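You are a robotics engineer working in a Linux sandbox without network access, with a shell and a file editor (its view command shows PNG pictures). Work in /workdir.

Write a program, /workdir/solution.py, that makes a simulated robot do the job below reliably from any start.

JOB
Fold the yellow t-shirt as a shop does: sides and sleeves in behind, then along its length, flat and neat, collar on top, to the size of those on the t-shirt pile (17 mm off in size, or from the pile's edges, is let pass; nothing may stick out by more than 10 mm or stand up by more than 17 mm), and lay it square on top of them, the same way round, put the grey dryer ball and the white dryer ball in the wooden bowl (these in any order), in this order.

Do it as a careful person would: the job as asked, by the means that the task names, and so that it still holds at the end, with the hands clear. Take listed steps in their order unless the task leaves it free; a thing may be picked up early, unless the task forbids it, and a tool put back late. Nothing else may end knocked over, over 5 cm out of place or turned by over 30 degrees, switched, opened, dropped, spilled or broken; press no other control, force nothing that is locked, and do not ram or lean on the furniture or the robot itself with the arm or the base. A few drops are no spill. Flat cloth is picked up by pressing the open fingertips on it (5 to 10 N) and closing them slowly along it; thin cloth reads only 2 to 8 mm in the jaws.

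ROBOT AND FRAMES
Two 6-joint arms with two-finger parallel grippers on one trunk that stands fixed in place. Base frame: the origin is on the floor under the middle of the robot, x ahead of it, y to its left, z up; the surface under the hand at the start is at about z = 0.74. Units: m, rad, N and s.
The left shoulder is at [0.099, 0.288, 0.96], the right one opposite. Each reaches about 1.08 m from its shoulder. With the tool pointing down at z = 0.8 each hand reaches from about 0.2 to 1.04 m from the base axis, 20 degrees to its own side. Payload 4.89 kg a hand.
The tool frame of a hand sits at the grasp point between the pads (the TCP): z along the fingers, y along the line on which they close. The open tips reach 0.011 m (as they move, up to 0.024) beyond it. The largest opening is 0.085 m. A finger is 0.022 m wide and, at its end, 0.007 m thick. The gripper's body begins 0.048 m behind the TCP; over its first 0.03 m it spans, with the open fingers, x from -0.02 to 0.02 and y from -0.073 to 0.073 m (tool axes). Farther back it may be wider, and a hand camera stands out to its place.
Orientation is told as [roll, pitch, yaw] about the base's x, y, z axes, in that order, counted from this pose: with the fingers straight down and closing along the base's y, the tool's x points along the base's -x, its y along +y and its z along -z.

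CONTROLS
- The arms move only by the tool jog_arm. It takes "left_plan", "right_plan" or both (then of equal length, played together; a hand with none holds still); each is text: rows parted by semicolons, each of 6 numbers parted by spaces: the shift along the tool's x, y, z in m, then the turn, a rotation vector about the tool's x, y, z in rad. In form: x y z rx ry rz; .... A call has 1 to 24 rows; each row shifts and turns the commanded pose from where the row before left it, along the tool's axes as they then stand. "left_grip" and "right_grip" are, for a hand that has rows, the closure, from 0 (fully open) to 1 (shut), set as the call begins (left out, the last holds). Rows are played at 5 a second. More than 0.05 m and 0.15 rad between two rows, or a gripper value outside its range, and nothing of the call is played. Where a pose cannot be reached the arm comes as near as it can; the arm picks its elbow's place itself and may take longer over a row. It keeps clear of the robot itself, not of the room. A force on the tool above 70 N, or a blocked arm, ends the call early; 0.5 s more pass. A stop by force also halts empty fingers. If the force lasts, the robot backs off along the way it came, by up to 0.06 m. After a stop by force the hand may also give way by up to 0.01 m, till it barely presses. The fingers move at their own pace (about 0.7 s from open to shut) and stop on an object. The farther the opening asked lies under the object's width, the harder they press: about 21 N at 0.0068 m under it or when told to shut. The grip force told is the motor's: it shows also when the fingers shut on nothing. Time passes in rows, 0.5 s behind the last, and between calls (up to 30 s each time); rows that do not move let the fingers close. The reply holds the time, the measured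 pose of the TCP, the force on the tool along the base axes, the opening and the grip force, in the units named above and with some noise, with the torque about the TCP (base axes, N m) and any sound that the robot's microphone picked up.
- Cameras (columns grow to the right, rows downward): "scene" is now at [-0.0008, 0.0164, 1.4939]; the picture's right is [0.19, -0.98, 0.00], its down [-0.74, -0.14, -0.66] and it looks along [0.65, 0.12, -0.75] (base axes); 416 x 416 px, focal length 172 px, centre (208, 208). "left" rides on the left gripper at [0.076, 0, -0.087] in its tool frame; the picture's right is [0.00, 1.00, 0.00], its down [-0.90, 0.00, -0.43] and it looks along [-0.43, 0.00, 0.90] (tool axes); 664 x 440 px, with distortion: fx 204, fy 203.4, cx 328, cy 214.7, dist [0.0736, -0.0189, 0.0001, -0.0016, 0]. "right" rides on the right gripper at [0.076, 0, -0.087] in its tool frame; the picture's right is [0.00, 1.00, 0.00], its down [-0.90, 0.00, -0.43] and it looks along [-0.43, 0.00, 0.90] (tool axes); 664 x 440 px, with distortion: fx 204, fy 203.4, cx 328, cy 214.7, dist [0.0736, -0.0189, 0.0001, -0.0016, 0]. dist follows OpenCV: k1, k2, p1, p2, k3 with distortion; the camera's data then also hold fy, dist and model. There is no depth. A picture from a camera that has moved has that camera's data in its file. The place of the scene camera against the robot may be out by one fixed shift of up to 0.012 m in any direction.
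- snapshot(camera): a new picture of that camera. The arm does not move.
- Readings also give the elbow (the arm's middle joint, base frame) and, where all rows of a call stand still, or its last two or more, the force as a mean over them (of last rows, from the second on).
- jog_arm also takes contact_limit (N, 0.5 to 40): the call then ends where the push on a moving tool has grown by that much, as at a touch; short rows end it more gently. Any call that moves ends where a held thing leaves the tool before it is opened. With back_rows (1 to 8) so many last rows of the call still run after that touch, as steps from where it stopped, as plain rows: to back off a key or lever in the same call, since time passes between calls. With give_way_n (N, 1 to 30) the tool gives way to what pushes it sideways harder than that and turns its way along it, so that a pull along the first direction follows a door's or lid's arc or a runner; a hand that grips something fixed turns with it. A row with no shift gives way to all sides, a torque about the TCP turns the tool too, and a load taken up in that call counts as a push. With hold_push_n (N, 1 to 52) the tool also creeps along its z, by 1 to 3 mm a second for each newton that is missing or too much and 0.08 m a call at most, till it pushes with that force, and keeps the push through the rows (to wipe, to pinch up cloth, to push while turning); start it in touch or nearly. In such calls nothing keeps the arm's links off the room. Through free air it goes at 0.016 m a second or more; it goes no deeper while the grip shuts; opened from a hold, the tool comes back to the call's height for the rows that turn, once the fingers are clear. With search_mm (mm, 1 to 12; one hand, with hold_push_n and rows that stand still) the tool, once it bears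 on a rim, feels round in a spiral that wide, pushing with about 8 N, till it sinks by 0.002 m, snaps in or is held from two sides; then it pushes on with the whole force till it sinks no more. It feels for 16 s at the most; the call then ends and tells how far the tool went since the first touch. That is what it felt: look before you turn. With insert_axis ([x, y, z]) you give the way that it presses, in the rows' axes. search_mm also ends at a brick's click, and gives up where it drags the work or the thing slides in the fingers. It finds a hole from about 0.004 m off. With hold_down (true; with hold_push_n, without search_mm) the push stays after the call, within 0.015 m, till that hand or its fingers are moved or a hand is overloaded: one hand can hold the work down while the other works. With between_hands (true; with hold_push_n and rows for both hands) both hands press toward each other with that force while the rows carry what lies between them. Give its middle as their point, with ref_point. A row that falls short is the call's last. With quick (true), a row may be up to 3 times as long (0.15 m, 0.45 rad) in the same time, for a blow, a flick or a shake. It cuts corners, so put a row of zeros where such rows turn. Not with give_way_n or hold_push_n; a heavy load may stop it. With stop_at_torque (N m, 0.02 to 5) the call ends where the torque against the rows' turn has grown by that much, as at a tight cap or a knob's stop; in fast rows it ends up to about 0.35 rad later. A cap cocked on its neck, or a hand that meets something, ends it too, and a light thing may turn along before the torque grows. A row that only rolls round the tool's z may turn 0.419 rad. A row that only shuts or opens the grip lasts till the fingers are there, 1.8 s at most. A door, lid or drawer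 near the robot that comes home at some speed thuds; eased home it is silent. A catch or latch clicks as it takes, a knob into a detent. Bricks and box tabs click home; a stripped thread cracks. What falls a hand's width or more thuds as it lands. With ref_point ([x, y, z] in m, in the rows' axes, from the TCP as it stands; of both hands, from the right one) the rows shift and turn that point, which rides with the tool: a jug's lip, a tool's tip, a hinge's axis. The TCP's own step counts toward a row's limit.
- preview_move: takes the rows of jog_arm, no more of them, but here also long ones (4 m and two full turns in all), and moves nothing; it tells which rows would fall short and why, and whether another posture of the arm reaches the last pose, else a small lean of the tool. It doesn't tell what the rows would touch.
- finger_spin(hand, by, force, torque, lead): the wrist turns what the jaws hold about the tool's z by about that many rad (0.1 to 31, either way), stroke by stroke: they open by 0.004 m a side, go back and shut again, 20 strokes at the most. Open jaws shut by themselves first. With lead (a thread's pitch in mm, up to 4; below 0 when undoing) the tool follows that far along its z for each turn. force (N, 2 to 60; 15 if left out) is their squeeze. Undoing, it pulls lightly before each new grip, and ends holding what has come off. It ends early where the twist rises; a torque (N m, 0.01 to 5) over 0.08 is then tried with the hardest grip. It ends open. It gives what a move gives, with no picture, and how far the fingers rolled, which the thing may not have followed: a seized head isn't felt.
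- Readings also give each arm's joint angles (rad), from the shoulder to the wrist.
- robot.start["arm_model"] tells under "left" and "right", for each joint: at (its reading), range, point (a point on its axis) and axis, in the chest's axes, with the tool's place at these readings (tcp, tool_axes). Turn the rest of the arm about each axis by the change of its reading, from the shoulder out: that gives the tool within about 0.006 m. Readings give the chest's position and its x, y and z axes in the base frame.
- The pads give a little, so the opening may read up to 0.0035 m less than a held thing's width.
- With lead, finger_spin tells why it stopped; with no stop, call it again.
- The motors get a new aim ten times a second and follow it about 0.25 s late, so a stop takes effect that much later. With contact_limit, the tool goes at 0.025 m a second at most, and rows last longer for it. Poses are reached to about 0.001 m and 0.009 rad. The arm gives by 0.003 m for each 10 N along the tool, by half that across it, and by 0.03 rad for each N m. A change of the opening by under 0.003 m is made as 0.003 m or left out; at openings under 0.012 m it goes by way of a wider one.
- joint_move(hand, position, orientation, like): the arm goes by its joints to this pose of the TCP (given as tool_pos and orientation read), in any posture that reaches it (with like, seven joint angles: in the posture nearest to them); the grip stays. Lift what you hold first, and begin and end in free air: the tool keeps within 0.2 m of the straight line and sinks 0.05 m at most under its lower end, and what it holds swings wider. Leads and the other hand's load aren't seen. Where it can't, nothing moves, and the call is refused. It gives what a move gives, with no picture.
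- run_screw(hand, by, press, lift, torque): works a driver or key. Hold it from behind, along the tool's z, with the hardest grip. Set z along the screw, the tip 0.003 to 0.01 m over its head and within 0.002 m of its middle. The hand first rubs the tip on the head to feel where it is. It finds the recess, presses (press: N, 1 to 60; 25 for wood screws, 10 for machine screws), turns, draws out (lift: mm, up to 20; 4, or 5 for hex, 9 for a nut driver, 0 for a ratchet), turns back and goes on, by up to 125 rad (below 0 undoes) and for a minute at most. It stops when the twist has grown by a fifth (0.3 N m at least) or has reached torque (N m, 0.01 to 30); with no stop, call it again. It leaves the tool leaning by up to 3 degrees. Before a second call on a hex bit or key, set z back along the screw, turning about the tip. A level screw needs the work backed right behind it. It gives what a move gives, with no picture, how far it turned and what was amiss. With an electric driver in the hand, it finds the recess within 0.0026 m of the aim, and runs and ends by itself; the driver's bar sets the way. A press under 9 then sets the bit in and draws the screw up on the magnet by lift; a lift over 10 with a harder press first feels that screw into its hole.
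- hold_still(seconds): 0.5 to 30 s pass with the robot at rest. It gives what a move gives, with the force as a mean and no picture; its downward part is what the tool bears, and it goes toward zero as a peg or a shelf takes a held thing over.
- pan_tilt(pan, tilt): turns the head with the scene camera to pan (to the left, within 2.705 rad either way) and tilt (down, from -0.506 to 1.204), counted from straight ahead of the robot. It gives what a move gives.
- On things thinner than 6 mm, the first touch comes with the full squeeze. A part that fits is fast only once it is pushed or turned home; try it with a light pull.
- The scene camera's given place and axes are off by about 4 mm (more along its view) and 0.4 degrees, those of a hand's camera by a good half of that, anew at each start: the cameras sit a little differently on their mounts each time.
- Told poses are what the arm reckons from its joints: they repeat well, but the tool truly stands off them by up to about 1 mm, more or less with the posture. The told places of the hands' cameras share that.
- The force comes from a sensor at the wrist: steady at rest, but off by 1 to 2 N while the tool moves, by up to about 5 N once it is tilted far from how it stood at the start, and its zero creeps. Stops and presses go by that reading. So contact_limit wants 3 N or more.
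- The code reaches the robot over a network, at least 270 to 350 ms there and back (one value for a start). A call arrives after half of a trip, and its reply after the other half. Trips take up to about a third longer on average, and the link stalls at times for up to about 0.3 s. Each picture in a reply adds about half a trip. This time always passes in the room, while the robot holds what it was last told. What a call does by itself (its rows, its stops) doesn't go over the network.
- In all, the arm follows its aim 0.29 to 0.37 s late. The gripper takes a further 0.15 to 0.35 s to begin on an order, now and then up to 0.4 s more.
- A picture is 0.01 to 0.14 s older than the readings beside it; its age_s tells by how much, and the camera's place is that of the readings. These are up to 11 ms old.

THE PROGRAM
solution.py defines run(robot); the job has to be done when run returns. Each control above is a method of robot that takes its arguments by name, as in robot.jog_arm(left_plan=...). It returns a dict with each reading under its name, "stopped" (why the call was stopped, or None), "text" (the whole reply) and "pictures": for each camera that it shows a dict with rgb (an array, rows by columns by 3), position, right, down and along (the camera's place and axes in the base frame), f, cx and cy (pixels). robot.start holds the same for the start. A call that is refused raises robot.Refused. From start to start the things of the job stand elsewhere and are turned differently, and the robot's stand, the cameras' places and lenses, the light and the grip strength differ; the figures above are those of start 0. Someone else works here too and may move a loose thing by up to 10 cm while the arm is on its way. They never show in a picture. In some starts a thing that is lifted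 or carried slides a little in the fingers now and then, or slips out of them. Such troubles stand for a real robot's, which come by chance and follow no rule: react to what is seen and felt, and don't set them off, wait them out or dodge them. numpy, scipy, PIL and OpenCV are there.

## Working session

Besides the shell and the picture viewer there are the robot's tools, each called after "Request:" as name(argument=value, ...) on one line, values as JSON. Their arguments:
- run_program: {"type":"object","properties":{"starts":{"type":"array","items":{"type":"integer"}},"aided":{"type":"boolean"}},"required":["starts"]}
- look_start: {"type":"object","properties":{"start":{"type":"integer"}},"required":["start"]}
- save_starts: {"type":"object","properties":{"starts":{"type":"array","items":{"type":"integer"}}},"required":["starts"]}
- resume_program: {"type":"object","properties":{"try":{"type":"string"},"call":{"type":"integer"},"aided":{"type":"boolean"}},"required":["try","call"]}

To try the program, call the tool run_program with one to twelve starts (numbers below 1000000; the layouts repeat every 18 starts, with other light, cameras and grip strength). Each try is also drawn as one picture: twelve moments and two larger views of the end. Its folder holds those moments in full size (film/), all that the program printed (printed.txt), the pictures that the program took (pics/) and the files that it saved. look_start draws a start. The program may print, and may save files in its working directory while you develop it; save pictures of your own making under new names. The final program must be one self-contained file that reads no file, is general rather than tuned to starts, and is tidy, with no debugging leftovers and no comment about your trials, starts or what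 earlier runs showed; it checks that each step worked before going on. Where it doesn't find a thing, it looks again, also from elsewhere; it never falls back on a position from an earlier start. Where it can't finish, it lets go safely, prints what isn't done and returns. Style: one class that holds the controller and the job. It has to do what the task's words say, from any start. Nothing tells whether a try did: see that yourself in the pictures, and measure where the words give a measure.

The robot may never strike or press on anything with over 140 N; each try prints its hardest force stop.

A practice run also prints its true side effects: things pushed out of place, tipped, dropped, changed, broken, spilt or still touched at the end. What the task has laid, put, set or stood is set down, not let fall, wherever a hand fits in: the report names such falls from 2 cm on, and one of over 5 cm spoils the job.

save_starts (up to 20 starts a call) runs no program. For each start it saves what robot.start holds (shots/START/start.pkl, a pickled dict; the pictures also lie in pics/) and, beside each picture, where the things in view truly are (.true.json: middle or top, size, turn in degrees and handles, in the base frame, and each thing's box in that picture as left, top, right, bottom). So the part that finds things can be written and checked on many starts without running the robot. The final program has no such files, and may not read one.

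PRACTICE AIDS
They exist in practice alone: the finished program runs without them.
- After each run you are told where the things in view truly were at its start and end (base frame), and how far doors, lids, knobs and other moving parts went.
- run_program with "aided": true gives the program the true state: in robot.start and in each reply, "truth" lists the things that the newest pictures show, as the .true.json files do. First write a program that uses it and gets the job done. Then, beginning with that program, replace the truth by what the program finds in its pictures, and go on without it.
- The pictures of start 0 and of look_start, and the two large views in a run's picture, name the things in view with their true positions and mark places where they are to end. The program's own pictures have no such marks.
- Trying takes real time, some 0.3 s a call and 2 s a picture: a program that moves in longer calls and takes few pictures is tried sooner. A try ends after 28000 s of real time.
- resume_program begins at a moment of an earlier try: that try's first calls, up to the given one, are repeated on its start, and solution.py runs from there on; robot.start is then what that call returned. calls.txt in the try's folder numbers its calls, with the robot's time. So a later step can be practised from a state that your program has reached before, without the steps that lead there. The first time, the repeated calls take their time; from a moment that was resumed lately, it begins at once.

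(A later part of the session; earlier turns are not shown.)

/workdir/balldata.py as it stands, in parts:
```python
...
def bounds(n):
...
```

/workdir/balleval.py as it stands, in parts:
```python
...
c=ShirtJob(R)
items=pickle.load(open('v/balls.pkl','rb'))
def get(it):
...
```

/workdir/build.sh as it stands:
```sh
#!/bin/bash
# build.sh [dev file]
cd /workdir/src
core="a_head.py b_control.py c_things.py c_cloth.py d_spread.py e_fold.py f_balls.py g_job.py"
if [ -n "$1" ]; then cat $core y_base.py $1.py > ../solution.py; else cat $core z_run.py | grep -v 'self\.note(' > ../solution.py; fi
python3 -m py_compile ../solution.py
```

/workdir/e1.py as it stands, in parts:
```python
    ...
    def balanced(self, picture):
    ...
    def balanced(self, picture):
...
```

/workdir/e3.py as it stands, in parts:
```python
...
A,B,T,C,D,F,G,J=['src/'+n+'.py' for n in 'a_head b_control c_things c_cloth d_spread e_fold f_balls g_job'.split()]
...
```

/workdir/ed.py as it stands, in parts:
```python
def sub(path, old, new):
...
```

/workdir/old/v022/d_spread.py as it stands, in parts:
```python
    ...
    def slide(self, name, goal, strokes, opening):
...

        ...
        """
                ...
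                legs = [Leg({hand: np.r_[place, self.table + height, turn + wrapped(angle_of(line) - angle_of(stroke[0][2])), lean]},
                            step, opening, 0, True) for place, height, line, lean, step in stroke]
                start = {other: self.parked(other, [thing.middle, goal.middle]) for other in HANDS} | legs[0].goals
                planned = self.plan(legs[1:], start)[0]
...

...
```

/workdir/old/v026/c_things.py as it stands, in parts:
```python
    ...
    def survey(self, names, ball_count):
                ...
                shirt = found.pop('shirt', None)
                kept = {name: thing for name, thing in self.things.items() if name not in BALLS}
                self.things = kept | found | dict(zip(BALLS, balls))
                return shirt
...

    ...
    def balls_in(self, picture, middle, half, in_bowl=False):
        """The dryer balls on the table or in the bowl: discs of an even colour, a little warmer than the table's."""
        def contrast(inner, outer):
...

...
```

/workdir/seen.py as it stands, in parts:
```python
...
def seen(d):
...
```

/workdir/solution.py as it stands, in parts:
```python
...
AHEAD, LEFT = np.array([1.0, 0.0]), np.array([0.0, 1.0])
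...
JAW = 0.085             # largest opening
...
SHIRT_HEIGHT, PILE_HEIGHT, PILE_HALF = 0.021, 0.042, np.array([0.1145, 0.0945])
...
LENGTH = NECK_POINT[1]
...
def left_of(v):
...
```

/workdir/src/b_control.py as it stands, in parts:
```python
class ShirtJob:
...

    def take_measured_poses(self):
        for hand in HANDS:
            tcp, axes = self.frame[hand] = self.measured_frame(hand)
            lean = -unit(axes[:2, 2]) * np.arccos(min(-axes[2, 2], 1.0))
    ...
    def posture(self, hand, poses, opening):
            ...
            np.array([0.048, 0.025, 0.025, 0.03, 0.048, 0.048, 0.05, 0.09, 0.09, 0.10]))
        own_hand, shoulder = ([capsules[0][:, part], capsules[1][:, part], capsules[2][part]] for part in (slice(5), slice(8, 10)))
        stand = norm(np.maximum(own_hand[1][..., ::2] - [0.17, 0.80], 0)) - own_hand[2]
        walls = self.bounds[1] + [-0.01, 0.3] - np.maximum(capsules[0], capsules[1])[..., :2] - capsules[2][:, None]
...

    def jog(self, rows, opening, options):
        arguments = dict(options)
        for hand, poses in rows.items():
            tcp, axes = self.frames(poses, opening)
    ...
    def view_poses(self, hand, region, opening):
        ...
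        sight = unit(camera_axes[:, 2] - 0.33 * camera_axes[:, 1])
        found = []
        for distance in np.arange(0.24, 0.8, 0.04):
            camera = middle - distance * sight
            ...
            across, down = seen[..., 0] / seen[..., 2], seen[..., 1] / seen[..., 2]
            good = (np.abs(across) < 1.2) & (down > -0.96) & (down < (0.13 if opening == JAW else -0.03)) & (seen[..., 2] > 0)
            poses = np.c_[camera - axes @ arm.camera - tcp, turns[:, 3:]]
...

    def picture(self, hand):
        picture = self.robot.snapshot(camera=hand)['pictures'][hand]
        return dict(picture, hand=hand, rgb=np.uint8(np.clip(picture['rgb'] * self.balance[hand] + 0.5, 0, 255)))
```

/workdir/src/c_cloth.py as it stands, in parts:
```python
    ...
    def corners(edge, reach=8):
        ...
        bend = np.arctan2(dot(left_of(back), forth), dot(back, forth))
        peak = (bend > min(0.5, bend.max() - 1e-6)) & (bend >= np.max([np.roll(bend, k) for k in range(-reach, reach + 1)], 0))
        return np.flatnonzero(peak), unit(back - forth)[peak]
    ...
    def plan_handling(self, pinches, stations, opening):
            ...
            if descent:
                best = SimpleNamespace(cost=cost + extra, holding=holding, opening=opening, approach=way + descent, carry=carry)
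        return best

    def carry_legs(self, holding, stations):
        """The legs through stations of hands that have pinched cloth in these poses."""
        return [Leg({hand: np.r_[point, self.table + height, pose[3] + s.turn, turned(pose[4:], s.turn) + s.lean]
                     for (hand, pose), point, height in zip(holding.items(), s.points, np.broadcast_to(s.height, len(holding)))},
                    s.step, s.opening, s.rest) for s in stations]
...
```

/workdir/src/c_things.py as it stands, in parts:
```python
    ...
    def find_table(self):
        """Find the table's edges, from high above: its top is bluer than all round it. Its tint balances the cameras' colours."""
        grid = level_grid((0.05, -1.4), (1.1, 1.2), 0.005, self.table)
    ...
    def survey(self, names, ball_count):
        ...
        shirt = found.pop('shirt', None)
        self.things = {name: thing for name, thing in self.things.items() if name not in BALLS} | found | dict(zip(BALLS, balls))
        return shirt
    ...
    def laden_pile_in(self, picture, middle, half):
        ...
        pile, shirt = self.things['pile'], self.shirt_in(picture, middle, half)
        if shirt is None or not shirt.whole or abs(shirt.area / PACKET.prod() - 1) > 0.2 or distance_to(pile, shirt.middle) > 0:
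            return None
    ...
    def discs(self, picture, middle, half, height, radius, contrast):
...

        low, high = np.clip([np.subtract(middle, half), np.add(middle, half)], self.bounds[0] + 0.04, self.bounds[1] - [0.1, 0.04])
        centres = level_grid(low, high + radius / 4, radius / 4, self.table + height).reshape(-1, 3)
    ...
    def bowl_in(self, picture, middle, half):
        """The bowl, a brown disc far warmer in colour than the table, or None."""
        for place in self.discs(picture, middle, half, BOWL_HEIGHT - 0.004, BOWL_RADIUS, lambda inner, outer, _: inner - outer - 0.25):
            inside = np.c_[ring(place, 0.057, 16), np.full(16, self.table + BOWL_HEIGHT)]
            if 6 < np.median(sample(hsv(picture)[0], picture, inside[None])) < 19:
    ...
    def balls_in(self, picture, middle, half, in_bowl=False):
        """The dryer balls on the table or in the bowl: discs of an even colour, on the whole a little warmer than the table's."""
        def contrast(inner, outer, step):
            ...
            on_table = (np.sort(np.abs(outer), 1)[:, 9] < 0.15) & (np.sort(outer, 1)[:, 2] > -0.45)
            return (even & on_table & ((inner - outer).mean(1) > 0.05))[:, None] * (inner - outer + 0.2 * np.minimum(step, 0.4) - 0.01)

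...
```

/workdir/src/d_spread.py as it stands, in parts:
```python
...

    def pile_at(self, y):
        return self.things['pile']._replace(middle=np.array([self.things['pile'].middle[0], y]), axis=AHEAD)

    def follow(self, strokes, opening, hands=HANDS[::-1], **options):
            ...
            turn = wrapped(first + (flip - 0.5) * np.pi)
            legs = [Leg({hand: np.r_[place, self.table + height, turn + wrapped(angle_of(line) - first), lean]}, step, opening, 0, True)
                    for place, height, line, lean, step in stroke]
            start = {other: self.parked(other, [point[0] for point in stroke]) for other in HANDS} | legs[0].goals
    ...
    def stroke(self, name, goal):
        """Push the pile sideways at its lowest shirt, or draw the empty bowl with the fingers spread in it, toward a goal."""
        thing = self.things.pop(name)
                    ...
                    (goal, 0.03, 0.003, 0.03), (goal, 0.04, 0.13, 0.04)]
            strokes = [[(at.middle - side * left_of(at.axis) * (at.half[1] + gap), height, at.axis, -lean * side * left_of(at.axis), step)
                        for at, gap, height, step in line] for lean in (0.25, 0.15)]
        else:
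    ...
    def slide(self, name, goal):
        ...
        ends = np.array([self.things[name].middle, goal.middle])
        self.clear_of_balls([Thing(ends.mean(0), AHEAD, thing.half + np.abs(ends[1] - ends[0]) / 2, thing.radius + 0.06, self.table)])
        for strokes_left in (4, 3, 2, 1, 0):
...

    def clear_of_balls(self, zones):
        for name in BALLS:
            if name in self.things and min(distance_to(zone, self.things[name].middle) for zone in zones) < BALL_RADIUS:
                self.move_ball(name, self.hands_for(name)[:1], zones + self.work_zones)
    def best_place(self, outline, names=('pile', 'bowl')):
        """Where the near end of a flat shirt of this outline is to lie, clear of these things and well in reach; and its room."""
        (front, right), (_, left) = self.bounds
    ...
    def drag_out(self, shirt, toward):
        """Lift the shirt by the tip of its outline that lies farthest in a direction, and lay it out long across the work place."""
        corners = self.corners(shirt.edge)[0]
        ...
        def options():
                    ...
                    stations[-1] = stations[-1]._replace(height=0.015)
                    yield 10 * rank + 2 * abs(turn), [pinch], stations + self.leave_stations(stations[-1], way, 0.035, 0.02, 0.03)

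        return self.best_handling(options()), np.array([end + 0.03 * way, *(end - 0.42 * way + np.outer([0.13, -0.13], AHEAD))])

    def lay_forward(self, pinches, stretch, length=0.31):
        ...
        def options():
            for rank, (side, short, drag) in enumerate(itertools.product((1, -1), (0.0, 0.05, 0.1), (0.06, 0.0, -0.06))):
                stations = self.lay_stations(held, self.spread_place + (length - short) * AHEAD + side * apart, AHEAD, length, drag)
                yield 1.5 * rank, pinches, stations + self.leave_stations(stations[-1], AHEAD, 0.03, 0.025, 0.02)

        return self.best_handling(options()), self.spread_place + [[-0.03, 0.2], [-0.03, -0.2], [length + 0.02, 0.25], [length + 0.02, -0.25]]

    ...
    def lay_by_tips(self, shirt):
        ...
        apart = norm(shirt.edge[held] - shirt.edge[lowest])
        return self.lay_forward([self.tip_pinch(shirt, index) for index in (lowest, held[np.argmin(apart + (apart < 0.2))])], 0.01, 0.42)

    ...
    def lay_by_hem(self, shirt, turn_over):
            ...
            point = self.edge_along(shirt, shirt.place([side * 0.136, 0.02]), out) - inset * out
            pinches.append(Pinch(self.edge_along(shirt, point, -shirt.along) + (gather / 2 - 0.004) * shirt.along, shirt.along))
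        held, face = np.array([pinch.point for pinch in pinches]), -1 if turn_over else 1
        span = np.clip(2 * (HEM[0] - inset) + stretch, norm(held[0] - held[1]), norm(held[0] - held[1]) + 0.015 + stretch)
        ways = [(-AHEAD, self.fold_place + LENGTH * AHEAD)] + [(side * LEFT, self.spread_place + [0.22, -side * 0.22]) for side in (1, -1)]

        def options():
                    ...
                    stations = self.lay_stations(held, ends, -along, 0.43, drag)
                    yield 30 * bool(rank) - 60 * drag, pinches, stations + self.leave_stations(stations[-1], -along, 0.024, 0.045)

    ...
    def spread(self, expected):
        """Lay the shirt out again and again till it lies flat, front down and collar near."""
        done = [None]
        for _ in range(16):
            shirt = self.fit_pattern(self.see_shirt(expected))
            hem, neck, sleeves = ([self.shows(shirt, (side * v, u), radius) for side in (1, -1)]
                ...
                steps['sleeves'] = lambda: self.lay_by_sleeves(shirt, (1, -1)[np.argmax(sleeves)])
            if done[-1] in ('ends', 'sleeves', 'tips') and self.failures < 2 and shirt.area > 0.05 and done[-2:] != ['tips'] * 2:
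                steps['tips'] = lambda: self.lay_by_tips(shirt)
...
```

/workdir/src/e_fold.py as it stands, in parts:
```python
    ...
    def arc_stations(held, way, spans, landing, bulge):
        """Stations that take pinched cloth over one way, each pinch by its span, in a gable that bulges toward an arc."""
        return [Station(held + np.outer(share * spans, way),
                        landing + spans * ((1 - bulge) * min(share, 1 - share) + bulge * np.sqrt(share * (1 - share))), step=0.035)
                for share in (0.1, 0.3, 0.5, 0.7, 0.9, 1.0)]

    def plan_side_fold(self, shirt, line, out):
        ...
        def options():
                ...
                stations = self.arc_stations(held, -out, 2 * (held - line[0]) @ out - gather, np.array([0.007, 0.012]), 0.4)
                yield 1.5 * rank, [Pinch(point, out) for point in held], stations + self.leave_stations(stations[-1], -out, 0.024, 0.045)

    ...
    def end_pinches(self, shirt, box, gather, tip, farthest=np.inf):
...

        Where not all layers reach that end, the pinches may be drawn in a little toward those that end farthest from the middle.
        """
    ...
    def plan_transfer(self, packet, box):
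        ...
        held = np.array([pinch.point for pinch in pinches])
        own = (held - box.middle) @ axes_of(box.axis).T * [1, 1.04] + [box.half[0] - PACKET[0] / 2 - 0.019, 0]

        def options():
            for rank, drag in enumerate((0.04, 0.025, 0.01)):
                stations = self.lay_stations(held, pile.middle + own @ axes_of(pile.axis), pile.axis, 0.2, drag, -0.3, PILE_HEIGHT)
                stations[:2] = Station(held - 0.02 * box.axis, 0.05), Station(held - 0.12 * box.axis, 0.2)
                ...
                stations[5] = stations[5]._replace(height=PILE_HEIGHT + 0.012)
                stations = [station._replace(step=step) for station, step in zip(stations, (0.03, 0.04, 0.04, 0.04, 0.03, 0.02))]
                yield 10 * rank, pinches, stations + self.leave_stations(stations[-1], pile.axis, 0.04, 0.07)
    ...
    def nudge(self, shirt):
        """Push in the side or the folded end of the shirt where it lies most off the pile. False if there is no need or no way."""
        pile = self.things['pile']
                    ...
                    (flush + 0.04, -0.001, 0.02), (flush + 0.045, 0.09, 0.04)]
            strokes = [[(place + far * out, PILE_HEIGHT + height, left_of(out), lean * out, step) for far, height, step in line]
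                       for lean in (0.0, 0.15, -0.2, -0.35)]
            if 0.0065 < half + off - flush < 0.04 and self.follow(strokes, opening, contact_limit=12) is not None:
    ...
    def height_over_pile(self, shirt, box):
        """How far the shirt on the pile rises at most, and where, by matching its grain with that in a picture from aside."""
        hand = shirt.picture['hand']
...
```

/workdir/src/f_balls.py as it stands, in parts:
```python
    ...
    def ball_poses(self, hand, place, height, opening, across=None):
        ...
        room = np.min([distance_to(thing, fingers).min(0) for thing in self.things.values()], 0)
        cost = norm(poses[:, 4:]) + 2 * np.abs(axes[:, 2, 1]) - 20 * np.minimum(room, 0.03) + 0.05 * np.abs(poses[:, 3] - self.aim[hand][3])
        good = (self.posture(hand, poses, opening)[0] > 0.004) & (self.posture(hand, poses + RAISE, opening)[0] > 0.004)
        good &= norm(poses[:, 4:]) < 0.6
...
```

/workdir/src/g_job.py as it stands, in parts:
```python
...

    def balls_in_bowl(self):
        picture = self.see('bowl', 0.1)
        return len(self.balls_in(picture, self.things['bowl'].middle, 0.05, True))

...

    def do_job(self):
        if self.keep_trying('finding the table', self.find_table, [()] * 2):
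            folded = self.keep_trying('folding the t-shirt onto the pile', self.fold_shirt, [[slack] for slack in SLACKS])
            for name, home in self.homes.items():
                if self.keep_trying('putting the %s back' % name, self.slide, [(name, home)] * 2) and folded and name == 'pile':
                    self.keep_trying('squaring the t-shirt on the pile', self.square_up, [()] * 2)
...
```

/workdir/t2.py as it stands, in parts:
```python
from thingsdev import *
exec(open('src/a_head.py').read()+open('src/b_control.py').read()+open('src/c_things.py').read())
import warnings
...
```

```bash
cd /workdir; export OMP_NUM_THREADS=1 OPENBLAS_NUM_THREADS=1; ./build.sh y_exp; python3 mock.py "[5,6,7,17]" | sed -e 's/\/[0-9.]*s//g' -e 's/cpu [0-9]*//' > v/before.txt; python3 - <<'E'
from ed import *
f='src/b_control.py'
sub(f,"own_hand, shoulder = ([capsules[0][:, part], capsules[1][:, part], capsules[2][part]] for part in (slice(5), slice(8, 10)))",
"own_hand, shoulder = ([capsules[0][:, part], capsules[1][:, part], capsules[2][part]]\n                              for part in (slice(5), slice(8, 10)))")
sub(f,"good = (np.abs(across) < 1.2) & (down > -0.96) & (down < (0.13 if opening == JAW else -0.03)) & (seen[..., 2] > 0)",
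"good = (np.abs(across) < 1.2) & (down > -0.96) & (down < fingers) & (seen[..., 2] > 0)")
sub(f,"        found = []\n        for distance","        fingers, found = 0.13 if opening == JAW else -0.03, []\n        for distance")
sub(f,"    def jog(self, rows, opening, options):\n",'    def jog(self, rows, opening, options):\n        """Send one call\'s rows of poses, as steps in the tools\' own axes."""\n')
sub(f,"    def take_measured_poses(self):\n",'    def take_measured_poses(self):\n        """Go on from where the hands are, rather than from where they were sent."""\n')
sub(f,"    def picture(self, hand):\n",'    def picture(self, hand):\n        """A new picture from a hand\'s camera, with its colours balanced."""\n')
f='src/c_things.py'
sub(f,'''"""Find the table's edges, from high above: its top is bluer than all round it. Its tint balances the cameras' colours."""''','''"""Find the table's edges from high above, its top being bluer than all round it, and balance colours by it."""''')
sub(f,"        self.things = {name: thing for name, thing in self.things.items() if name not in BALLS} | found | dict(zip(BALLS, balls))","        kept = {name: thing for name, thing in self.things.items() if name not in BALLS}\n        self.things = kept | found | dict(zip(BALLS, balls))")
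sub(f,"if shirt is None or not shirt.whole or abs(shirt.area / PACKET.prod() - 1) > 0.2 or distance_to(pile, shirt.middle) > 0:","packet_like = shirt and shirt.whole and abs(shirt.area / PACKET.prod() - 1) <= 0.2\n        if not packet_like or distance_to(pile, shirt.middle) > 0:")
sub(f,"low, high = np.clip([np.subtract(middle, half), np.add(middle, half)], self.bounds[0] + 0.04, self.bounds[1] - [0.1, 0.04])","low, high = np.clip(np.add(middle, [[-half], [half]]), self.bounds[0] + 0.04, self.bounds[1] - [0.1, 0.04])")
sub(f,"BOWL_HEIGHT - 0.004, BOWL_RADIUS, lambda inner, outer, _: inner - outer - 0.25):","BOWL_HEIGHT - 0.004, BOWL_RADIUS,\n                                lambda inner, outer, _: inner - outer - 0.25):")
sub(f,"discs of an even colour, on the whole a little warmer than the table's.","discs of an even colour, a little warmer than the table's.")
sub(f,"            return (even & on_table & ((inner - outer).mean(1) > 0.05))[:, None] * (inner - outer + 0.2 * np.minimum(step, 0.4) - 0.01)","            warmer = (inner - outer).mean(1) > 0.05\n            return (even & on_table & warmer)[:, None] * (inner - outer + 0.2 * np.minimum(step, 0.4) - 0.01)")
f='src/c_cloth.py'
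sub(f,"        peak = (bend > min(0.5, bend.max() - 1e-6)) & (bend >= np.max([np.roll(bend, k) for k in range(-reach, reach + 1)], 0))","        sharpest = np.max([np.roll(bend, k) for k in range(-reach, reach + 1)], 0)\n        peak = (bend > min(0.5, bend.max() - 1e-6)) & (bend >= sharpest)")
sub(f,"opening=opening, approach=way + descent, carry=carry)","opening=opening,\n                                       approach=way + descent, carry=carry)")
sub(f,"for (hand, pose), point, height in zip(holding.items(), s.points, np.broadcast_to(s.height, len(holding)))},","for (hand, pose), point, height in zip(holding.items(), s.points, np.broadcast_to(s.height, count))},")
sub(f,'''in these poses."""
        return [Leg(''','''in these poses."""
        count = len(holding)
        return [Leg(''')
f='src/d_spread.py'
sub(f,'''lean]}, step, opening, 0, True)
                    for place, height, line, lean, step in stroke]''','''lean]},
                        step, opening, 0, True) for place, height, line, lean, step in stroke]''')
sub(f,"Push the pile sideways at its lowest shirt, or draw the empty bowl with the fingers spread in it, toward a goal.","Push the pile at its lowest shirt, or draw the empty bowl with the fingers spread in it, toward a goal.")
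sub(f,'''height, at.axis, -lean * side * left_of(at.axis), step)
                        for at, gap, height, step in line] for lean in (0.25, 0.15)]''','''height, at.axis,
                         -lean * side * left_of(at.axis), step) for at, gap, height, step in line] for lean in (0.25, 0.15)]''')
sub(f,"        self.clear_of_balls([Thing(ends.mean(0), AHEAD, thing.half + np.abs(ends[1] - ends[0]) / 2, thing.radius + 0.06, self.table)])","        path = Thing(ends.mean(0), AHEAD, thing.half + np.abs(ends[1] - ends[0]) / 2, thing.radius + 0.06, self.table)\n        self.clear_of_balls([path])")
sub(f,"Where the near end of a flat shirt of this outline is to lie, clear of these things and well in reach; and its room.","Where a flat shirt of this outline is to begin, clear of these things and well in reach; and its room there.")
sub(f,"Lift the shirt by the tip of its outline that lies farthest in a direction, and lay it out long across the work place.","Lift the shirt by the tip that lies farthest in a direction, and lay it out long across the work place.")
sub(f,"                    yield 10 * rank + 2 * abs(turn), [pinch], stations + self.leave_stations(stations[-1], way, 0.035, 0.02, 0.03)","                    stations += self.leave_stations(stations[-1], way, 0.035, 0.02, 0.03)\n                    yield 10 * rank + 2 * abs(turn), [pinch], stations")
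sub(f,"        return self.best_handling(options()), np.array([end + 0.03 * way, *(end - 0.42 * way + np.outer([0.13, -0.13], AHEAD))])","        expected = np.array([end + 0.03 * way, *(end - 0.42 * way + np.outer([0.13, -0.13], AHEAD))])\n        return self.best_handling(options()), expected")
sub(f,"                stations = self.lay_stations(held, self.spread_place + (length - short) * AHEAD + side * apart, AHEAD, length, drag)","                ends = self.spread_place + (length - short) * AHEAD + side * apart\n                stations = self.lay_stations(held, ends, AHEAD, length, drag)")
sub(f,"        return self.best_handling(options()), self.spread_place + [[-0.03, 0.2], [-0.03, -0.2], [length + 0.02, 0.25], [length + 0.02, -0.25]]","        expected = self.spread_place + [[-0.03, 0.2], [-0.03, -0.2], [length + 0.02, 0.25], [length + 0.02, -0.25]]\n        return self.best_handling(options()), expected")
sub(f,"        return self.lay_forward([self.tip_pinch(shirt, index) for index in (lowest, held[np.argmin(apart + (apart < 0.2))])], 0.01, 0.42)","        nearer = held[np.argmin(apart + (apart < 0.2))]\n        return self.lay_forward([self.tip_pinch(shirt, index) for index in (lowest, nearer)], 0.01, 0.42)")
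sub(f,"            pinches.append(Pinch(self.edge_along(shirt, point, -shirt.along) + (gather / 2 - 0.004) * shirt.along, shirt.along))","            point = self.edge_along(shirt, point, -shirt.along) + (gather / 2 - 0.004) * shirt.along\n            pinches.append(Pinch(point, shirt.along))")
sub(f,"        ways = [(-AHEAD, self.fold_place + LENGTH * AHEAD)] + [(side * LEFT, self.spread_place + [0.22, -side * 0.22]) for side in (1, -1)]","        ways = [(-AHEAD, self.fold_place + LENGTH * AHEAD)]\n        ways += [(side * LEFT, self.spread_place + [0.22, -side * 0.22]) for side in (1, -1)]")
sub(f,"                    yield 30 * bool(rank) - 60 * drag, pinches, stations + self.leave_stations(stations[-1], -along, 0.024, 0.045)","                    stations += self.leave_stations(stations[-1], -along, 0.024, 0.045)\n                    yield 30 * bool(rank) - 60 * drag, pinches, stations")
sub(f,"            if done[-1] in ('ends', 'sleeves', 'tips') and self.failures < 2 and shirt.area > 0.05 and done[-2:] != ['tips'] * 2:","            laid_forward = done[-1] in ('ends', 'sleeves', 'tips')\n            if laid_forward and self.failures < 2 and shirt.area > 0.05 and done[-2:] != ['tips'] * 2:")
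sub(f,"    def pile_at(self, y):\n",'    def pile_at(self, y):\n        """The pile as it would lie if it were slid sideways to this y."""\n')
sub(f,"    def clear_of_balls(self, zones):\n",'    def clear_of_balls(self, zones):\n        """Move the balls that lie in these zones out of the way."""\n')
sub(f,'''        """Lay the shirt out again and again till it lies flat, front down and collar near."""''','''        """Lay the shirt out again and again till it lies flat, front down and collar near.

        Each way of laying it out gives a plan and the points round which the shirt is expected afterwards.
        """''')
f='src/e_fold.py'
sub(f,'''        return [Station(held + np.outer(share * spans, way),
                        landing + spans * ((1 - bulge) * min(share, 1 - share) + bulge * np.sqrt(share * (1 - share))), step=0.035)
                for share in (0.1, 0.3, 0.5, 0.7, 0.9, 1.0)]''','''        shares = np.array([0.1, 0.3, 0.5, 0.7, 0.9, 1.0])
        rises = (1 - bulge) * np.minimum(shares, 1 - shares) + bulge * np.sqrt(shares * (1 - shares))
        return [Station(held + np.outer(share * spans, way), landing + spans * rise, step=0.035)
                for share, rise in zip(shares, rises)]''')
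sub(f,"                yield 1.5 * rank, [Pinch(point, out) for point in held], stations + self.leave_stations(stations[-1], -out, 0.024, 0.045)","                stations += self.leave_stations(stations[-1], -out, 0.024, 0.045)\n                yield 1.5 * rank, [Pinch(point, out) for point in held], stations")
sub(f,"Where not all layers reach that end, the pinches may be drawn in a little toward those that end farthest from the middle.","If a layer reaches no farther than so far from the middle, the pinches are drawn in a little toward its end.")
sub(f,"stations = self.lay_stations(held, pile.middle + own @ axes_of(pile.axis), pile.axis, 0.2, drag, -0.3, PILE_HEIGHT)","stations = self.lay_stations(held, ends, pile.axis, 0.2, drag, -0.3, PILE_HEIGHT)")
sub(f," - 0.019, 0]\n"," - 0.019, 0]\n        ends, steps = pile.middle + own @ axes_of(pile.axis), (0.03, 0.04, 0.04, 0.04, 0.03, 0.02)\n")
sub(f,"zip(stations, (0.03, 0.04, 0.04, 0.04, 0.03, 0.02))]","zip(stations, steps)]")
sub(f,"Push in the side or the folded end of the shirt where it lies most off the pile. False if there is no need or no way.","Push in a side or the folded end of the shirt where it lies most off the pile. False if there is no need or way.")
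sub(f,'''lean * out, step) for far, height, step in line]
                       for lean in (0.0, 0.15, -0.2, -0.35)]''','''lean * out, step)
                        for far, height, step in line] for lean in (0.0, 0.15, -0.2, -0.35)]''')
sub(f,"How far the shirt on the pile rises at most, and where, by matching its grain with that in a picture from aside.","How far the shirt on the pile rises at most, and where, by matching its grain in a second picture.")
f='src/f_balls.py'
sub(f," - 20 * np.minimum(room, 0.03) + 0.05 * np.abs(poses[:, 3] - self.aim[hand][3])"," - 20 * np.minimum(room, 0.03)\n        cost += 0.05 * np.abs(poses[:, 3] - self.aim[hand][3])")
f='src/g_job.py'
sub(f,"                if self.keep_trying('putting the %s back' % name, self.slide, [(name, home)] * 2) and folded and name == 'pile':","                back = self.keep_trying('putting the %s back' % name, self.slide, [(name, home)] * 2)\n                if back and folded and name == 'pile':")
sub(f,"    def do_job(self):\n",'    def do_job(self):\n        """The shirt first; then what was slid aside goes back; then the balls."""\n')
sub(f,"    def balls_in_bowl(self):\n",'    def balls_in_bowl(self):\n        """How many balls a look into the bowl shows."""\n')
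E
./build.sh y_exp; python3 mock.py "[5,6,7,17]" | sed -e 's/\/[0-9.]*s//g' -e 's/cpu [0-9]*//' > v/after.txt; diff v/before.txt v/after.txt && cat v/after.txt; python3 balleval.py; python3 dbg6.py | tail -4; ./build.sh; awk 'length>126{print FNR": "$0}' solution.py; grep -c 'note\|self\.V' solution.py
```

```text
5 [0.51 0.01] [0.49 0.02] t 396  pics 42 F <pile -0.35> l0.16 lr0.10 rl0.09 rl-1.43 lr0.17 rl0.40 rl0.05 lr0.17 F F F F F F F F <pile -0.13> balls [0.028 0.023] 
6 [ 0.3  -0.05] [0.28 0.01] t 307  pics 33 l0.01 lr0.03 rl0.03 rl-3.57 rl0.07 lr0.05 rl0.05 lr10.75 F F F NOFOLLOW F F NOFOLLOW F balls [0.027 0.024] 
7 [ 0.3  -0.16] [ 0.28 -0.08] t 340  pics 41 F <bowl 0.19> l0.23 lr0.03 rl0.02 rl-3.57 rl0.02 lr0.18 rl0.02 FAIL F <pile -0.44> lr0.36 F F F F F F F F <bowl 0.04> F <pile -0.77> balls [0.027 0.024] 
17 [0.57 0.01] [0.55 0.04] t 317  pics 33 l0.39 lr0.94 rl0.95 rl1.20 lr0.49 rl1.32 rl0.05 lr0.64 F F F F F F F balls [0.028 0.023] 
Counter({'hit': 816, 'miss': 7})
0 0.3 148 [0.0023 0.0039 0.0054 0.0054]
0.3 1 668 [0.0036 0.0064 0.0093 0.0132]
3 31 ['ends'] area 0.068 0.02065141757590138 0.0004709131376848141
3 34 ['ends'] area 0.069 0.013031483718785103 0.0013680573370858683
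3 37 ['ends'] area 0.082 0.02144003670211809 0.00013678858987151488
3 39 ['ends'] area 0.047 0.01448978421813469 0.005590400956037672
2
```

```bash
cd /workdir; export OMP_NUM_THREADS=1 OPENBLAS_NUM_THREADS=1; cat > lighteval.py <<'E'
exec(open('balleval.py').read().split("if __name__")[0])
FIX={5:(0.667,-0.133,11),13:(0.605,-0.811,2)}
def inview(pic,P):
    uv=project(pic,P); return ((uv[:,0]>5)&(uv[:,0]<659)&(uv[:,1]>2)&(uv[:,1]<pic['cy']+0.15*pic['f'])).all()
rows=[];area=collections.defaultdict(list); sat=[]
for it in items:
    if it['kind']!='start': continue
    pic=get(it); n=it['n']; T={t['name']:t for t in it['things']}
    g=level_grid(*c.bounds,0.01,0.74); v=sample(pic['rgb'].max(2),pic,g); sat.append((np.nanmedian(v),np.nanmean(v[np.isfinite(v)]>250),n,it['path'][-9:-4]))
    p=T.get('folded blue t-shirt')
    if p:
        m=np.array(p['centre'][:2]); a=heading(np.radians(p['yaw']+90))
        if inview(pic,np.c_[box_corners(Thing(m,a,PILE_HALF+0.012,0,0)),np.full(4,0.776)]):
            f=c.pile_in(pic,m,0.4); rows.append((n,*((axes_of(a)@(f.middle-m))*1000),np.degrees(wrapped(angle_of(f.axis)-angle_of(a)))) if f else (n,99,99,99))
    y=T.get('yellow t-shirt')
    if y:
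        s=c.shirt_in(pic,np.array(y['centre'][:2]))
        if s and s.whole: area[n%18,it['path'][-9:-4]].append((n,round(s.area*1000)))
R=np.array(rows); np.set_printoptions(suppress=True,precision=1); print(len(R),np.percentile(R[:,1:],[0,5,50,95,100],axis=0)); print(R[(np.abs(R[:,1:])>[9,7,3]).any(1)])
for k in sorted(area): print(k,area[k])
print([(int(a),round(b,2),n,h) for a,b,n,h in sorted(sat)[-6:]],[(int(a),n) for a,b,n,h in sorted(sat)[:4]])
E
python3 lighteval.py
```

```text
18 [[  -9.4   -5.2 -179. ]
 [  -7.9   -3.4  -27.6]
 [  -3.3    1.8    1.2]
 [  -0.1    5.4    1.8]
 [   0.1    6.2    1.9]]
[[ 314.    -9.4   -5.2   -0. ]
 [ 324.    -4.5    6.2 -179. ]]
(0, '_left') [(0, 35), (324, 35), (342, 35), (378, 36)]
(1, '_left') [(325, 36)]
(2, '_left') [(2, 36), (308, 36)]
(4, '_left') [(310, 37), (328, 35), (346, 36), (364, 36), (4, 36)]
(4, 'right') [(328, 36), (4, 38)]
(5, '_left') [(365, 37)]
(7, '_left') [(313, 35), (331, 35), (367, 35)]
(8, '_left') [(350, 36)]
(9, '_left') [(333, 36), (351, 36), (369, 36)]
(9, 'right') [(315, 41), (351, 41)]
(10, '_left') [(10, 36), (316, 37), (334, 35), (352, 35), (370, 36)]
(11, '_left') [(11, 36), (317, 38), (335, 36), (353, 36), (371, 37)]
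(12, '_left') [(318, 36), (336, 36), (354, 36)]
(13, '_left') [(13, 37), (301, 38), (319, 36), (337, 37), (355, 36)]
(13, 'right') [(13, 39)]
(14, '_left') [(14, 36), (302, 36), (338, 36), (356, 37), (374, 36)]
(14, 'right') [(320, 37), (338, 38), (356, 38), (374, 38)]
(15, '_left') [(15, 35), (303, 36), (321, 34), (339, 36), (375, 36)]
(16, '_left') [(16, 36), (304, 35), (322, 35), (340, 35), (358, 36), (376, 36)]
(17, '_left') [(305, 37), (341, 37), (377, 36)]
(17, 'right') [(17, 39)]
[(189, np.float64(0.0), 322, '_left'), (193, np.float64(0.0), 321, '_left'), (194, np.float64(0.0), 372, '_left'), (202, np.float64(0.01), 334, '_left'), (216, np.float64(0.01), 307, 'right'), (222, np.float64(0.01), 372, 'right')] [(86, 7), (98, 373), (101, 337), (110, 310)]
```

```bash
cd /workdir; ls; wc -l src/*.py solution.py; cat src/c_things.py
```

```text
__pycache__
arm.py
balldata.py
balleval.py
ballsep.py
body.py
bowleval.py
build.sh
cal.py
cast.py
cast2.py
chk.py
dbg.py
dbg2.py
dbg3.py
dbg4.py
dbg5.py
dbg6.py
e1.py
e2.py
e3.py
ed.py
endpics.py
fitdev.py
fits.py
gap.py
hdev.py
hdev2.py
hdev3.py
hdev4.py
hem.py
hmap.py
hue.py
inbowl.py
lastpics.py
layouts.py
lg.sh
lib.py
lighteval.py
mock.py
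mont.py
old
ortho.py
pairs.py
pics
redo.py
rel.py
runs
seen.py
seen2.py
shots
solution.py
src
st2.py
stages.py
start0
stereo.py
swing.py
t1.py
t2.py
t3.py
thingsdev.py
tint.py
tr.py
v
   197 src/a_head.py
   315 src/b_control.py
   225 src/c_cloth.py
   166 src/c_things.py
   223 src/d_spread.py
   232 src/e_fold.py
   134 src/f_balls.py
    64 src/g_job.py
    15 src/p_probe.py
     2 src/x_layouts.py
    39 src/y_base.py
    23 src/y_exp.py
    32 src/y_push.py
     4 src/z_run.py
  1550 solution.py
  3221 total

    # ---- Seeing the table and the things on it ----

    def find_table(self):
        """Find the table's edges from high above, its top being bluer than all round it, and balance colours by it."""
        grid = level_grid((0.05, -1.4), (1.1, 1.2), 0.005, self.table)
        ahead = (grid[..., 0] > 0.58) & (np.abs(grid[..., 1] + 0.1) < 0.35)
        for x, y in ((0.45, -0.05), (0.55, -0.15), (0.4, -0.2)):
            wanted = {hand: np.r_[x, y + aside, self.table + 0.5, 0, 0, 0] for hand, aside in zip(HANDS, (0.3, -0.3))}
            if not self.travel(self.settle(wanted, self.aim, JAW)[0], JAW):
                continue
            pictures = [self.picture(hand) for hand in HANDS]
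            views = [sample(warmth(picture), picture, grid) for picture in pictures]
            view = np.where(grid[..., 1] > y, *[view - np.nanmedian(view[ahead]) for view in views])
            mask = cv2.morphologyEx(np.uint8(np.abs(view) < 0.11), cv2.MORPH_OPEN, np.ones((7, 7), np.uint8))
            rows = mask.sum(1) > 150
            xs, ys = grid[rows, 0, 0], grid[0, mask[rows].sum(0) > 16, 1]
            if len(xs) > 20:
                self.bounds = np.array([[xs[0] - 0.005, ys[0]], [xs[0] + TABLE_DEPTH - 0.005, ys[-1]]])
                for hand, picture in zip(HANDS, pictures):
                    colour = np.nanmedian([sample(field, picture, grid)[mask > 0] for field in cv2.split(picture['rgb'])], 1)
                    self.balance[hand] = TABLE_TINT * colour[1] / colour
                return
        raise Halted('the table is not in sight')

    def scan(self):
        """Pictures that cover the table, in ever more and closer strips, each with its strip's middle."""
        (front, right), (_, left) = self.bounds
        for count in (2, 3, 4):
            width = (left - right - 0.2) / count
            for middle in np.c_[np.full(count, front + 0.3), left - 0.1 - width * (np.arange(count) + 0.5)]:
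                yield self.look(middle + [[1, 1], [1, -1], [-1, -1], [-1, 1]] * np.array([0.27, width / 2])), middle

    def survey(self, names, ball_count):
        """Scan the table till these things and so many loose balls are found; returns the shirt's outline."""
        finders = dict(pile=self.pile_in, bowl=self.bowl_in, shirt=self.shirt_in)
        found, balls = {}, []
        for picture, middle in self.scan():
            for name in names:
                thing = finders[name](picture, middle, 0.5)
                if thing and (name not in found or name == 'shirt' and thing.area > found[name].area):
                    found[name] = thing
            balls += [ball for ball in self.balls_in(picture, middle, 0.45)
                      if all(norm(ball.middle - other.middle) > 0.035 for other in balls)]
            if len(found) == len(names) and len(balls) >= ball_count:
                break
        if len(found) < len(names) or not (names or balls):
            raise Halted('not all things of the job are in sight')
        shirt = found.pop('shirt', None)
        kept = {name: thing for name, thing in self.things.items() if name not in BALLS}
        self.things = kept | found | dict(zip(BALLS, balls))
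        return shirt

    def patch(self, picture, mask, middle, half, height):
        """The largest patch of a picture's mask, as seen on a level over the table; None if there is none."""
        grid = level_grid(np.subtract(middle, half), np.add(middle, half), CELL, self.table + height)
        view = sample(mask, picture, grid)
        mask = cv2.morphologyEx(np.uint8(view > 0.5), cv2.MORPH_OPEN, np.ones((3, 3), np.uint8))
        loop = max(cv2.findContours(mask, cv2.RETR_EXTERNAL, cv2.CHAIN_APPROX_NONE)[0], key=cv2.contourArea, default=None)
        if loop is None or cv2.contourArea(loop) * CELL ** 2 < 0.004:
            return None
        inside = cv2.drawContours(np.zeros_like(mask), [loop], -1, 1, -1)
        points = grid[loop[:, 0, 1], loop[:, 0, 0], :2]
        edge, normals = resampled(np.mean([np.roll(points, k, 0) for k in range(-2, 3)], 0), 0.003)
        return SimpleNamespace(
            edge=edge, normals=normals, area=inside.sum() * CELL ** 2, middle=grid[inside > 0, :2].mean(0), picture=picture,
            points=grid[inside > 0], whole=np.isfinite(view[cv2.dilate(inside, np.ones((5, 5), np.uint8)) > 0]).all())

    def warmth_over_table(self, picture):
        """The warmth of a picture's pixels, counted from that of the table's top."""
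        field = warmth(picture)
        table = sample(field, picture, level_grid(*self.bounds, 0.01, self.table))
        return field - np.median(table[np.abs(table) < 0.45])

    def blue(self, picture):
        hue = hsv(picture)[0]
        return (hue > 98) & (hue < 120) & (self.warmth_over_table(picture) < -0.33)

    def pile_in(self, picture, middle, half):
        """The pile with the blue shirt on top, its axis toward the collar, or None."""
        top = self.patch(picture, self.blue(picture), middle, half, PILE_HEIGHT - 0.006)
        if top is None or not top.whole or not 0.75 < top.area / (4 * PILE_HALF.prod()) < 1.35:
            return None
        _, size, turn = cv2.minAreaRect(np.float32(top.edge))
        axis = heading(np.radians(turn + 90 * (size[1] > size[0])))
        u, v = axes_of(axis) @ (top.edge - top.middle).T
        sides = [np.polyfit(u[part], v[part], 1)[0] for part in ((np.abs(u) < 0.075) & (side * v > 0) for side in (1, -1))]
        waviness = [np.std(u[(np.abs(v) < 0.075) & (side * u > 0)]) for side in (1, -1)]
        axis = heading(angle_of(axis) + np.mean(sides)) * np.sign(waviness[0] - waviness[1])
        axes = axes_of(axis)
        centre = np.percentile(top.edge @ axes.T, [1, 99], axis=0).mean(0) @ axes
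        return Thing(centre, axis, PILE_HALF, 0.0, self.table + PILE_HEIGHT)

    def laden_pile_in(self, picture, middle, half):
        """The pile as the folded yellow shirt on it shows it, or None. Sideways, a small offset is put down to the shirt."""
        pile, shirt = self.things['pile'], self.shirt_in(picture, middle, half)
        packet_like = shirt and shirt.whole and abs(shirt.area / PACKET.prod() - 1) <= 0.2
        if not packet_like or distance_to(pile, shirt.middle) > 0:
            return None
        box = self.box_of(shirt, pile.axis)[0]
        aside = (pile.middle - box.middle) @ left_of(box.axis)
        return pile._replace(middle=box.middle + aside * (abs(aside) < 0.025) * left_of(box.axis), axis=box.axis)

    def discs(self, picture, middle, half, height, radius, contrast):
        """Places of round things on the table, clearest first.

        contrast rates the warmth just inside and outside their edge, and the step in brightness there. The edge is
        a level circle at this height or, where the height is the radius, that of a ball, which faces the camera.
        """
        fields = self.warmth_over_table(picture), brightness(picture)

        def contrasts(centres, band):
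            normal = unit(centres - picture['position']) if height == radius else np.tile(UP, (len(centres), 1))
            first = unit(np.cross(normal, [1.0, 0, 0]))
            spokes = ring([0, 0], radius, 16) @ np.stack([first, np.cross(normal, first)], 1)
            inner, outer, light_in, light_out = (sample(field, picture, centres[:, None] + spokes * size)
                                                 for field in fields for size in (1 - band, 1 + band))
            return np.nan_to_num(contrast(inner, outer, np.abs(light_in - light_out)), nan=-1.0)

        low, high = np.clip(np.add(middle, [[-half], [half]]), self.bounds[0] + 0.04, self.bounds[1] - [0.1, 0.04])
        centres = level_grid(low, high + radius / 4, radius / 4, self.table + height).reshape(-1, 3)
        scores, found = np.sort(contrasts(centres, 0.35), 1)[:, 4], []
        while scores.max() > 0.05 and len(found) < 3:
            centre, score = centres[scores.argmax()], scores.max()
            scores[norm(centres - centre) < 1.5 * radius] = -1
            near = centre + level_grid((-0.4, -0.4), (0.41, 0.41), 0.04, 0).reshape(-1, 3) * radius
            sharp = contrasts(near, 0.12)
            fit = np.clip(sharp, 0, 1.5 * score).mean(1)
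            if np.sort(sharp[fit.argmax()])[5] > 0.055:
                found.append(near[fit >= 0.97 * fit.max(), :2].mean(0))
        return found

    def bowl_in(self, picture, middle, half):
        """The bowl, a brown disc far warmer in colour than the table, or None."""
        for place in self.discs(picture, middle, half, BOWL_HEIGHT - 0.004, BOWL_RADIUS,
                                lambda inner, outer, _: inner - outer - 0.25):
            inside = np.c_[ring(place, 0.057, 16), np.full(16, self.table + BOWL_HEIGHT)]
            if 6 < np.median(sample(hsv(picture)[0], picture, inside[None])) < 19:
                return Thing(place, AHEAD, np.zeros(2), BOWL_RADIUS + 0.003, self.table + BOWL_HEIGHT + 0.002)
        return None

    def balls_in(self, picture, middle, half, in_bowl=False):
        """The dryer balls on the table or in the bowl: discs of an even colour, a little warmer than the table's."""
        def contrast(inner, outer, step):
            low, usual, high = np.sort(inner, 1)[:, [3, 8, 12]].T
            even = (usual > -0.03) & (usual < 0.55) & (high - low < 0.28)
            if in_bowl:
                return (even & (np.sort(outer, 1)[:, 8] > 0.6))[:, None] * np.abs(inner - outer)
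            on_table = (np.sort(np.abs(outer), 1)[:, 9] < 0.15) & (np.sort(outer, 1)[:, 2] > -0.45)
            warmer = (inner - outer).mean(1) > 0.05
            return (even & on_table & warmer)[:, None] * (inner - outer + 0.2 * np.minimum(step, 0.4) - 0.01)

        return [Thing(place, AHEAD, np.zeros(2), BALL_RADIUS + 0.004, self.table + 2 * BALL_RADIUS + 0.005)
                for place in self.discs(picture, middle, half, BALL_RADIUS, BALL_RADIUS, contrast)]

    def see(self, name, radius, **how):
        """Look closely at the pile or the bowl, farther round if it is not there, and note where it is."""
        middle = self.things[name].middle
        for around in (radius, radius + 0.12):
            picture = self.look(ring(middle, around), **how)
            for finder in (self.pile_in, self.laden_pile_in) if name == 'pile' else (self.bowl_in,):
                thing = finder(picture, middle, around + 0.1)
                if thing:
                    self.things[name] = thing
                    return picture
        raise Halted('the %s is not where it was' % name)
```

```bash
cd /workdir; cat lighteval.py; cat src/g_job.py
```

```text
exec(open('balleval.py').read().split("if __name__")[0])
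FIX={5:(0.667,-0.133,11),13:(0.605,-0.811,2)}
def inview(pic,P):
    uv=project(pic,P); return ((uv[:,0]>5)&(uv[:,0]<659)&(uv[:,1]>2)&(uv[:,1]<pic['cy']+0.15*pic['f'])).all()
rows=[];area=collections.defaultdict(list); sat=[]
for it in items:
    if it['kind']!='start': continue
    pic=get(it); n=it['n']; T={t['name']:t for t in it['things']}
    g=level_grid(*c.bounds,0.01,0.74); v=sample(pic['rgb'].max(2),pic,g); sat.append((np.nanmedian(v),np.nanmean(v[np.isfinite(v)]>250),n,it['path'][-9:-4]))
    p=T.get('folded blue t-shirt')
    if p:
        m=np.array(p['centre'][:2]); a=heading(np.radians(p['yaw']+90))
        if inview(pic,np.c_[box_corners(Thing(m,a,PILE_HALF+0.012,0,0)),np.full(4,0.776)]):
            f=c.pile_in(pic,m,0.4); rows.append((n,*((axes_of(a)@(f.middle-m))*1000),np.degrees(wrapped(angle_of(f.axis)-angle_of(a)))) if f else (n,99,99,99))
    y=T.get('yellow t-shirt')
    if y:
        s=c.shirt_in(pic,np.array(y['centre'][:2]))
        if s and s.whole: area[n%18,it['path'][-9:-4]].append((n,round(s.area*1000)))
R=np.array(rows); np.set_printoptions(suppress=True,precision=1); print(len(R),np.percentile(R[:,1:],[0,5,50,95,100],axis=0)); print(R[(np.abs(R[:,1:])>[9,7,3]).any(1)])
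for k in sorted(area): print(k,area[k])
print([(int(a),round(b,2),n,h) for a,b,n,h in sorted(sat)[-6:]],[(int(a),n) for a,b,n,h in sorted(sat)[:4]])

    # ---- The job ----

    def let_go(self):
        """Set down whatever a hand still holds, and lift the hands clear."""
        for hand in filter(self.holds_ball, HANDS):
            with contextlib.suppress(Halted):
                self.set_ball_down(hand, self.free_spot(self.aim[hand][:2], [hand]), 0.0)
        self.put_down()

    def fold_shirt(self, slack):
        """One go at spreading the shirt, folding it and laying it on the pile."""
        self.slack = slack
        shirt = self.survey(['shirt', 'bowl'] + ['pile'] * ('pile' not in self.things), len(BALLS))
        self.make_room()
        self.lay_on_pile(*self.fold_across(*self.fold_sides(self.spread(shirt.edge[::6]))))
        self.slack = min(slack, 0.004)
        self.finish_on_pile()

    def fill_bowl(self):
        """One go at putting the balls that are still on the table in the bowl."""
        missing = len(BALLS) - self.balls_in_bowl()
        if missing:
            self.survey([], missing)
            for name in [name for name in BALLS if name in self.things]:
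                self.bring_ball(name)
            if self.balls_in_bowl() < len(BALLS):
                raise Halted('a ball is not in the bowl')

    def balls_in_bowl(self):
        """How many balls a look into the bowl shows."""
        picture = self.see('bowl', 0.1)
        return len(self.balls_in(picture, self.things['bowl'].middle, 0.05, True))

    def keep_trying(self, what, step, goes):
        """Repeat a step, with the arguments of one go after another, till it has worked; says so if it never has."""
        for arguments in goes:
            try:
                step(*arguments)
                return True
            except (Halted, self.robot.Refused) as reason:
                print('A go at %s ended early: %s.' % (what, reason))
                self.take_measured_poses()
                self.let_go()
        print('Not done: %s.' % what)
        return False

    def park(self):
        rest = {hand: np.r_[0.45, self.arms[hand].base[1] * 0.7, self.table + 0.3, 0, 0, 0] for hand in HANDS}
        if not self.travel(self.settle(rest, self.aim, JAW)[0], JAW):
            raise Halted('there is no way to the resting place')

    def do_job(self):
        """The shirt first; then what was slid aside goes back; then the balls."""
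        if self.keep_trying('finding the table', self.find_table, [()] * 2):
            folded = self.keep_trying('folding the t-shirt onto the pile', self.fold_shirt, [[slack] for slack in SLACKS])
            for name, home in self.homes.items():
                back = self.keep_trying('putting the %s back' % name, self.slide, [(name, home)] * 2)
                if back and folded and name == 'pile':
                    self.keep_trying('squaring the t-shirt on the pile', self.square_up, [()] * 2)
            if 'bowl' in self.things:
                self.things['pile'] = self.things['pile']._replace(top=self.table + PILE_HEIGHT + 2 * SHIRT_HEIGHT)
                self.keep_trying('putting the balls in the bowl', self.fill_bowl, [()] * 5)
        self.keep_trying('taking the hands clear', self.park, [()] * 2)
```

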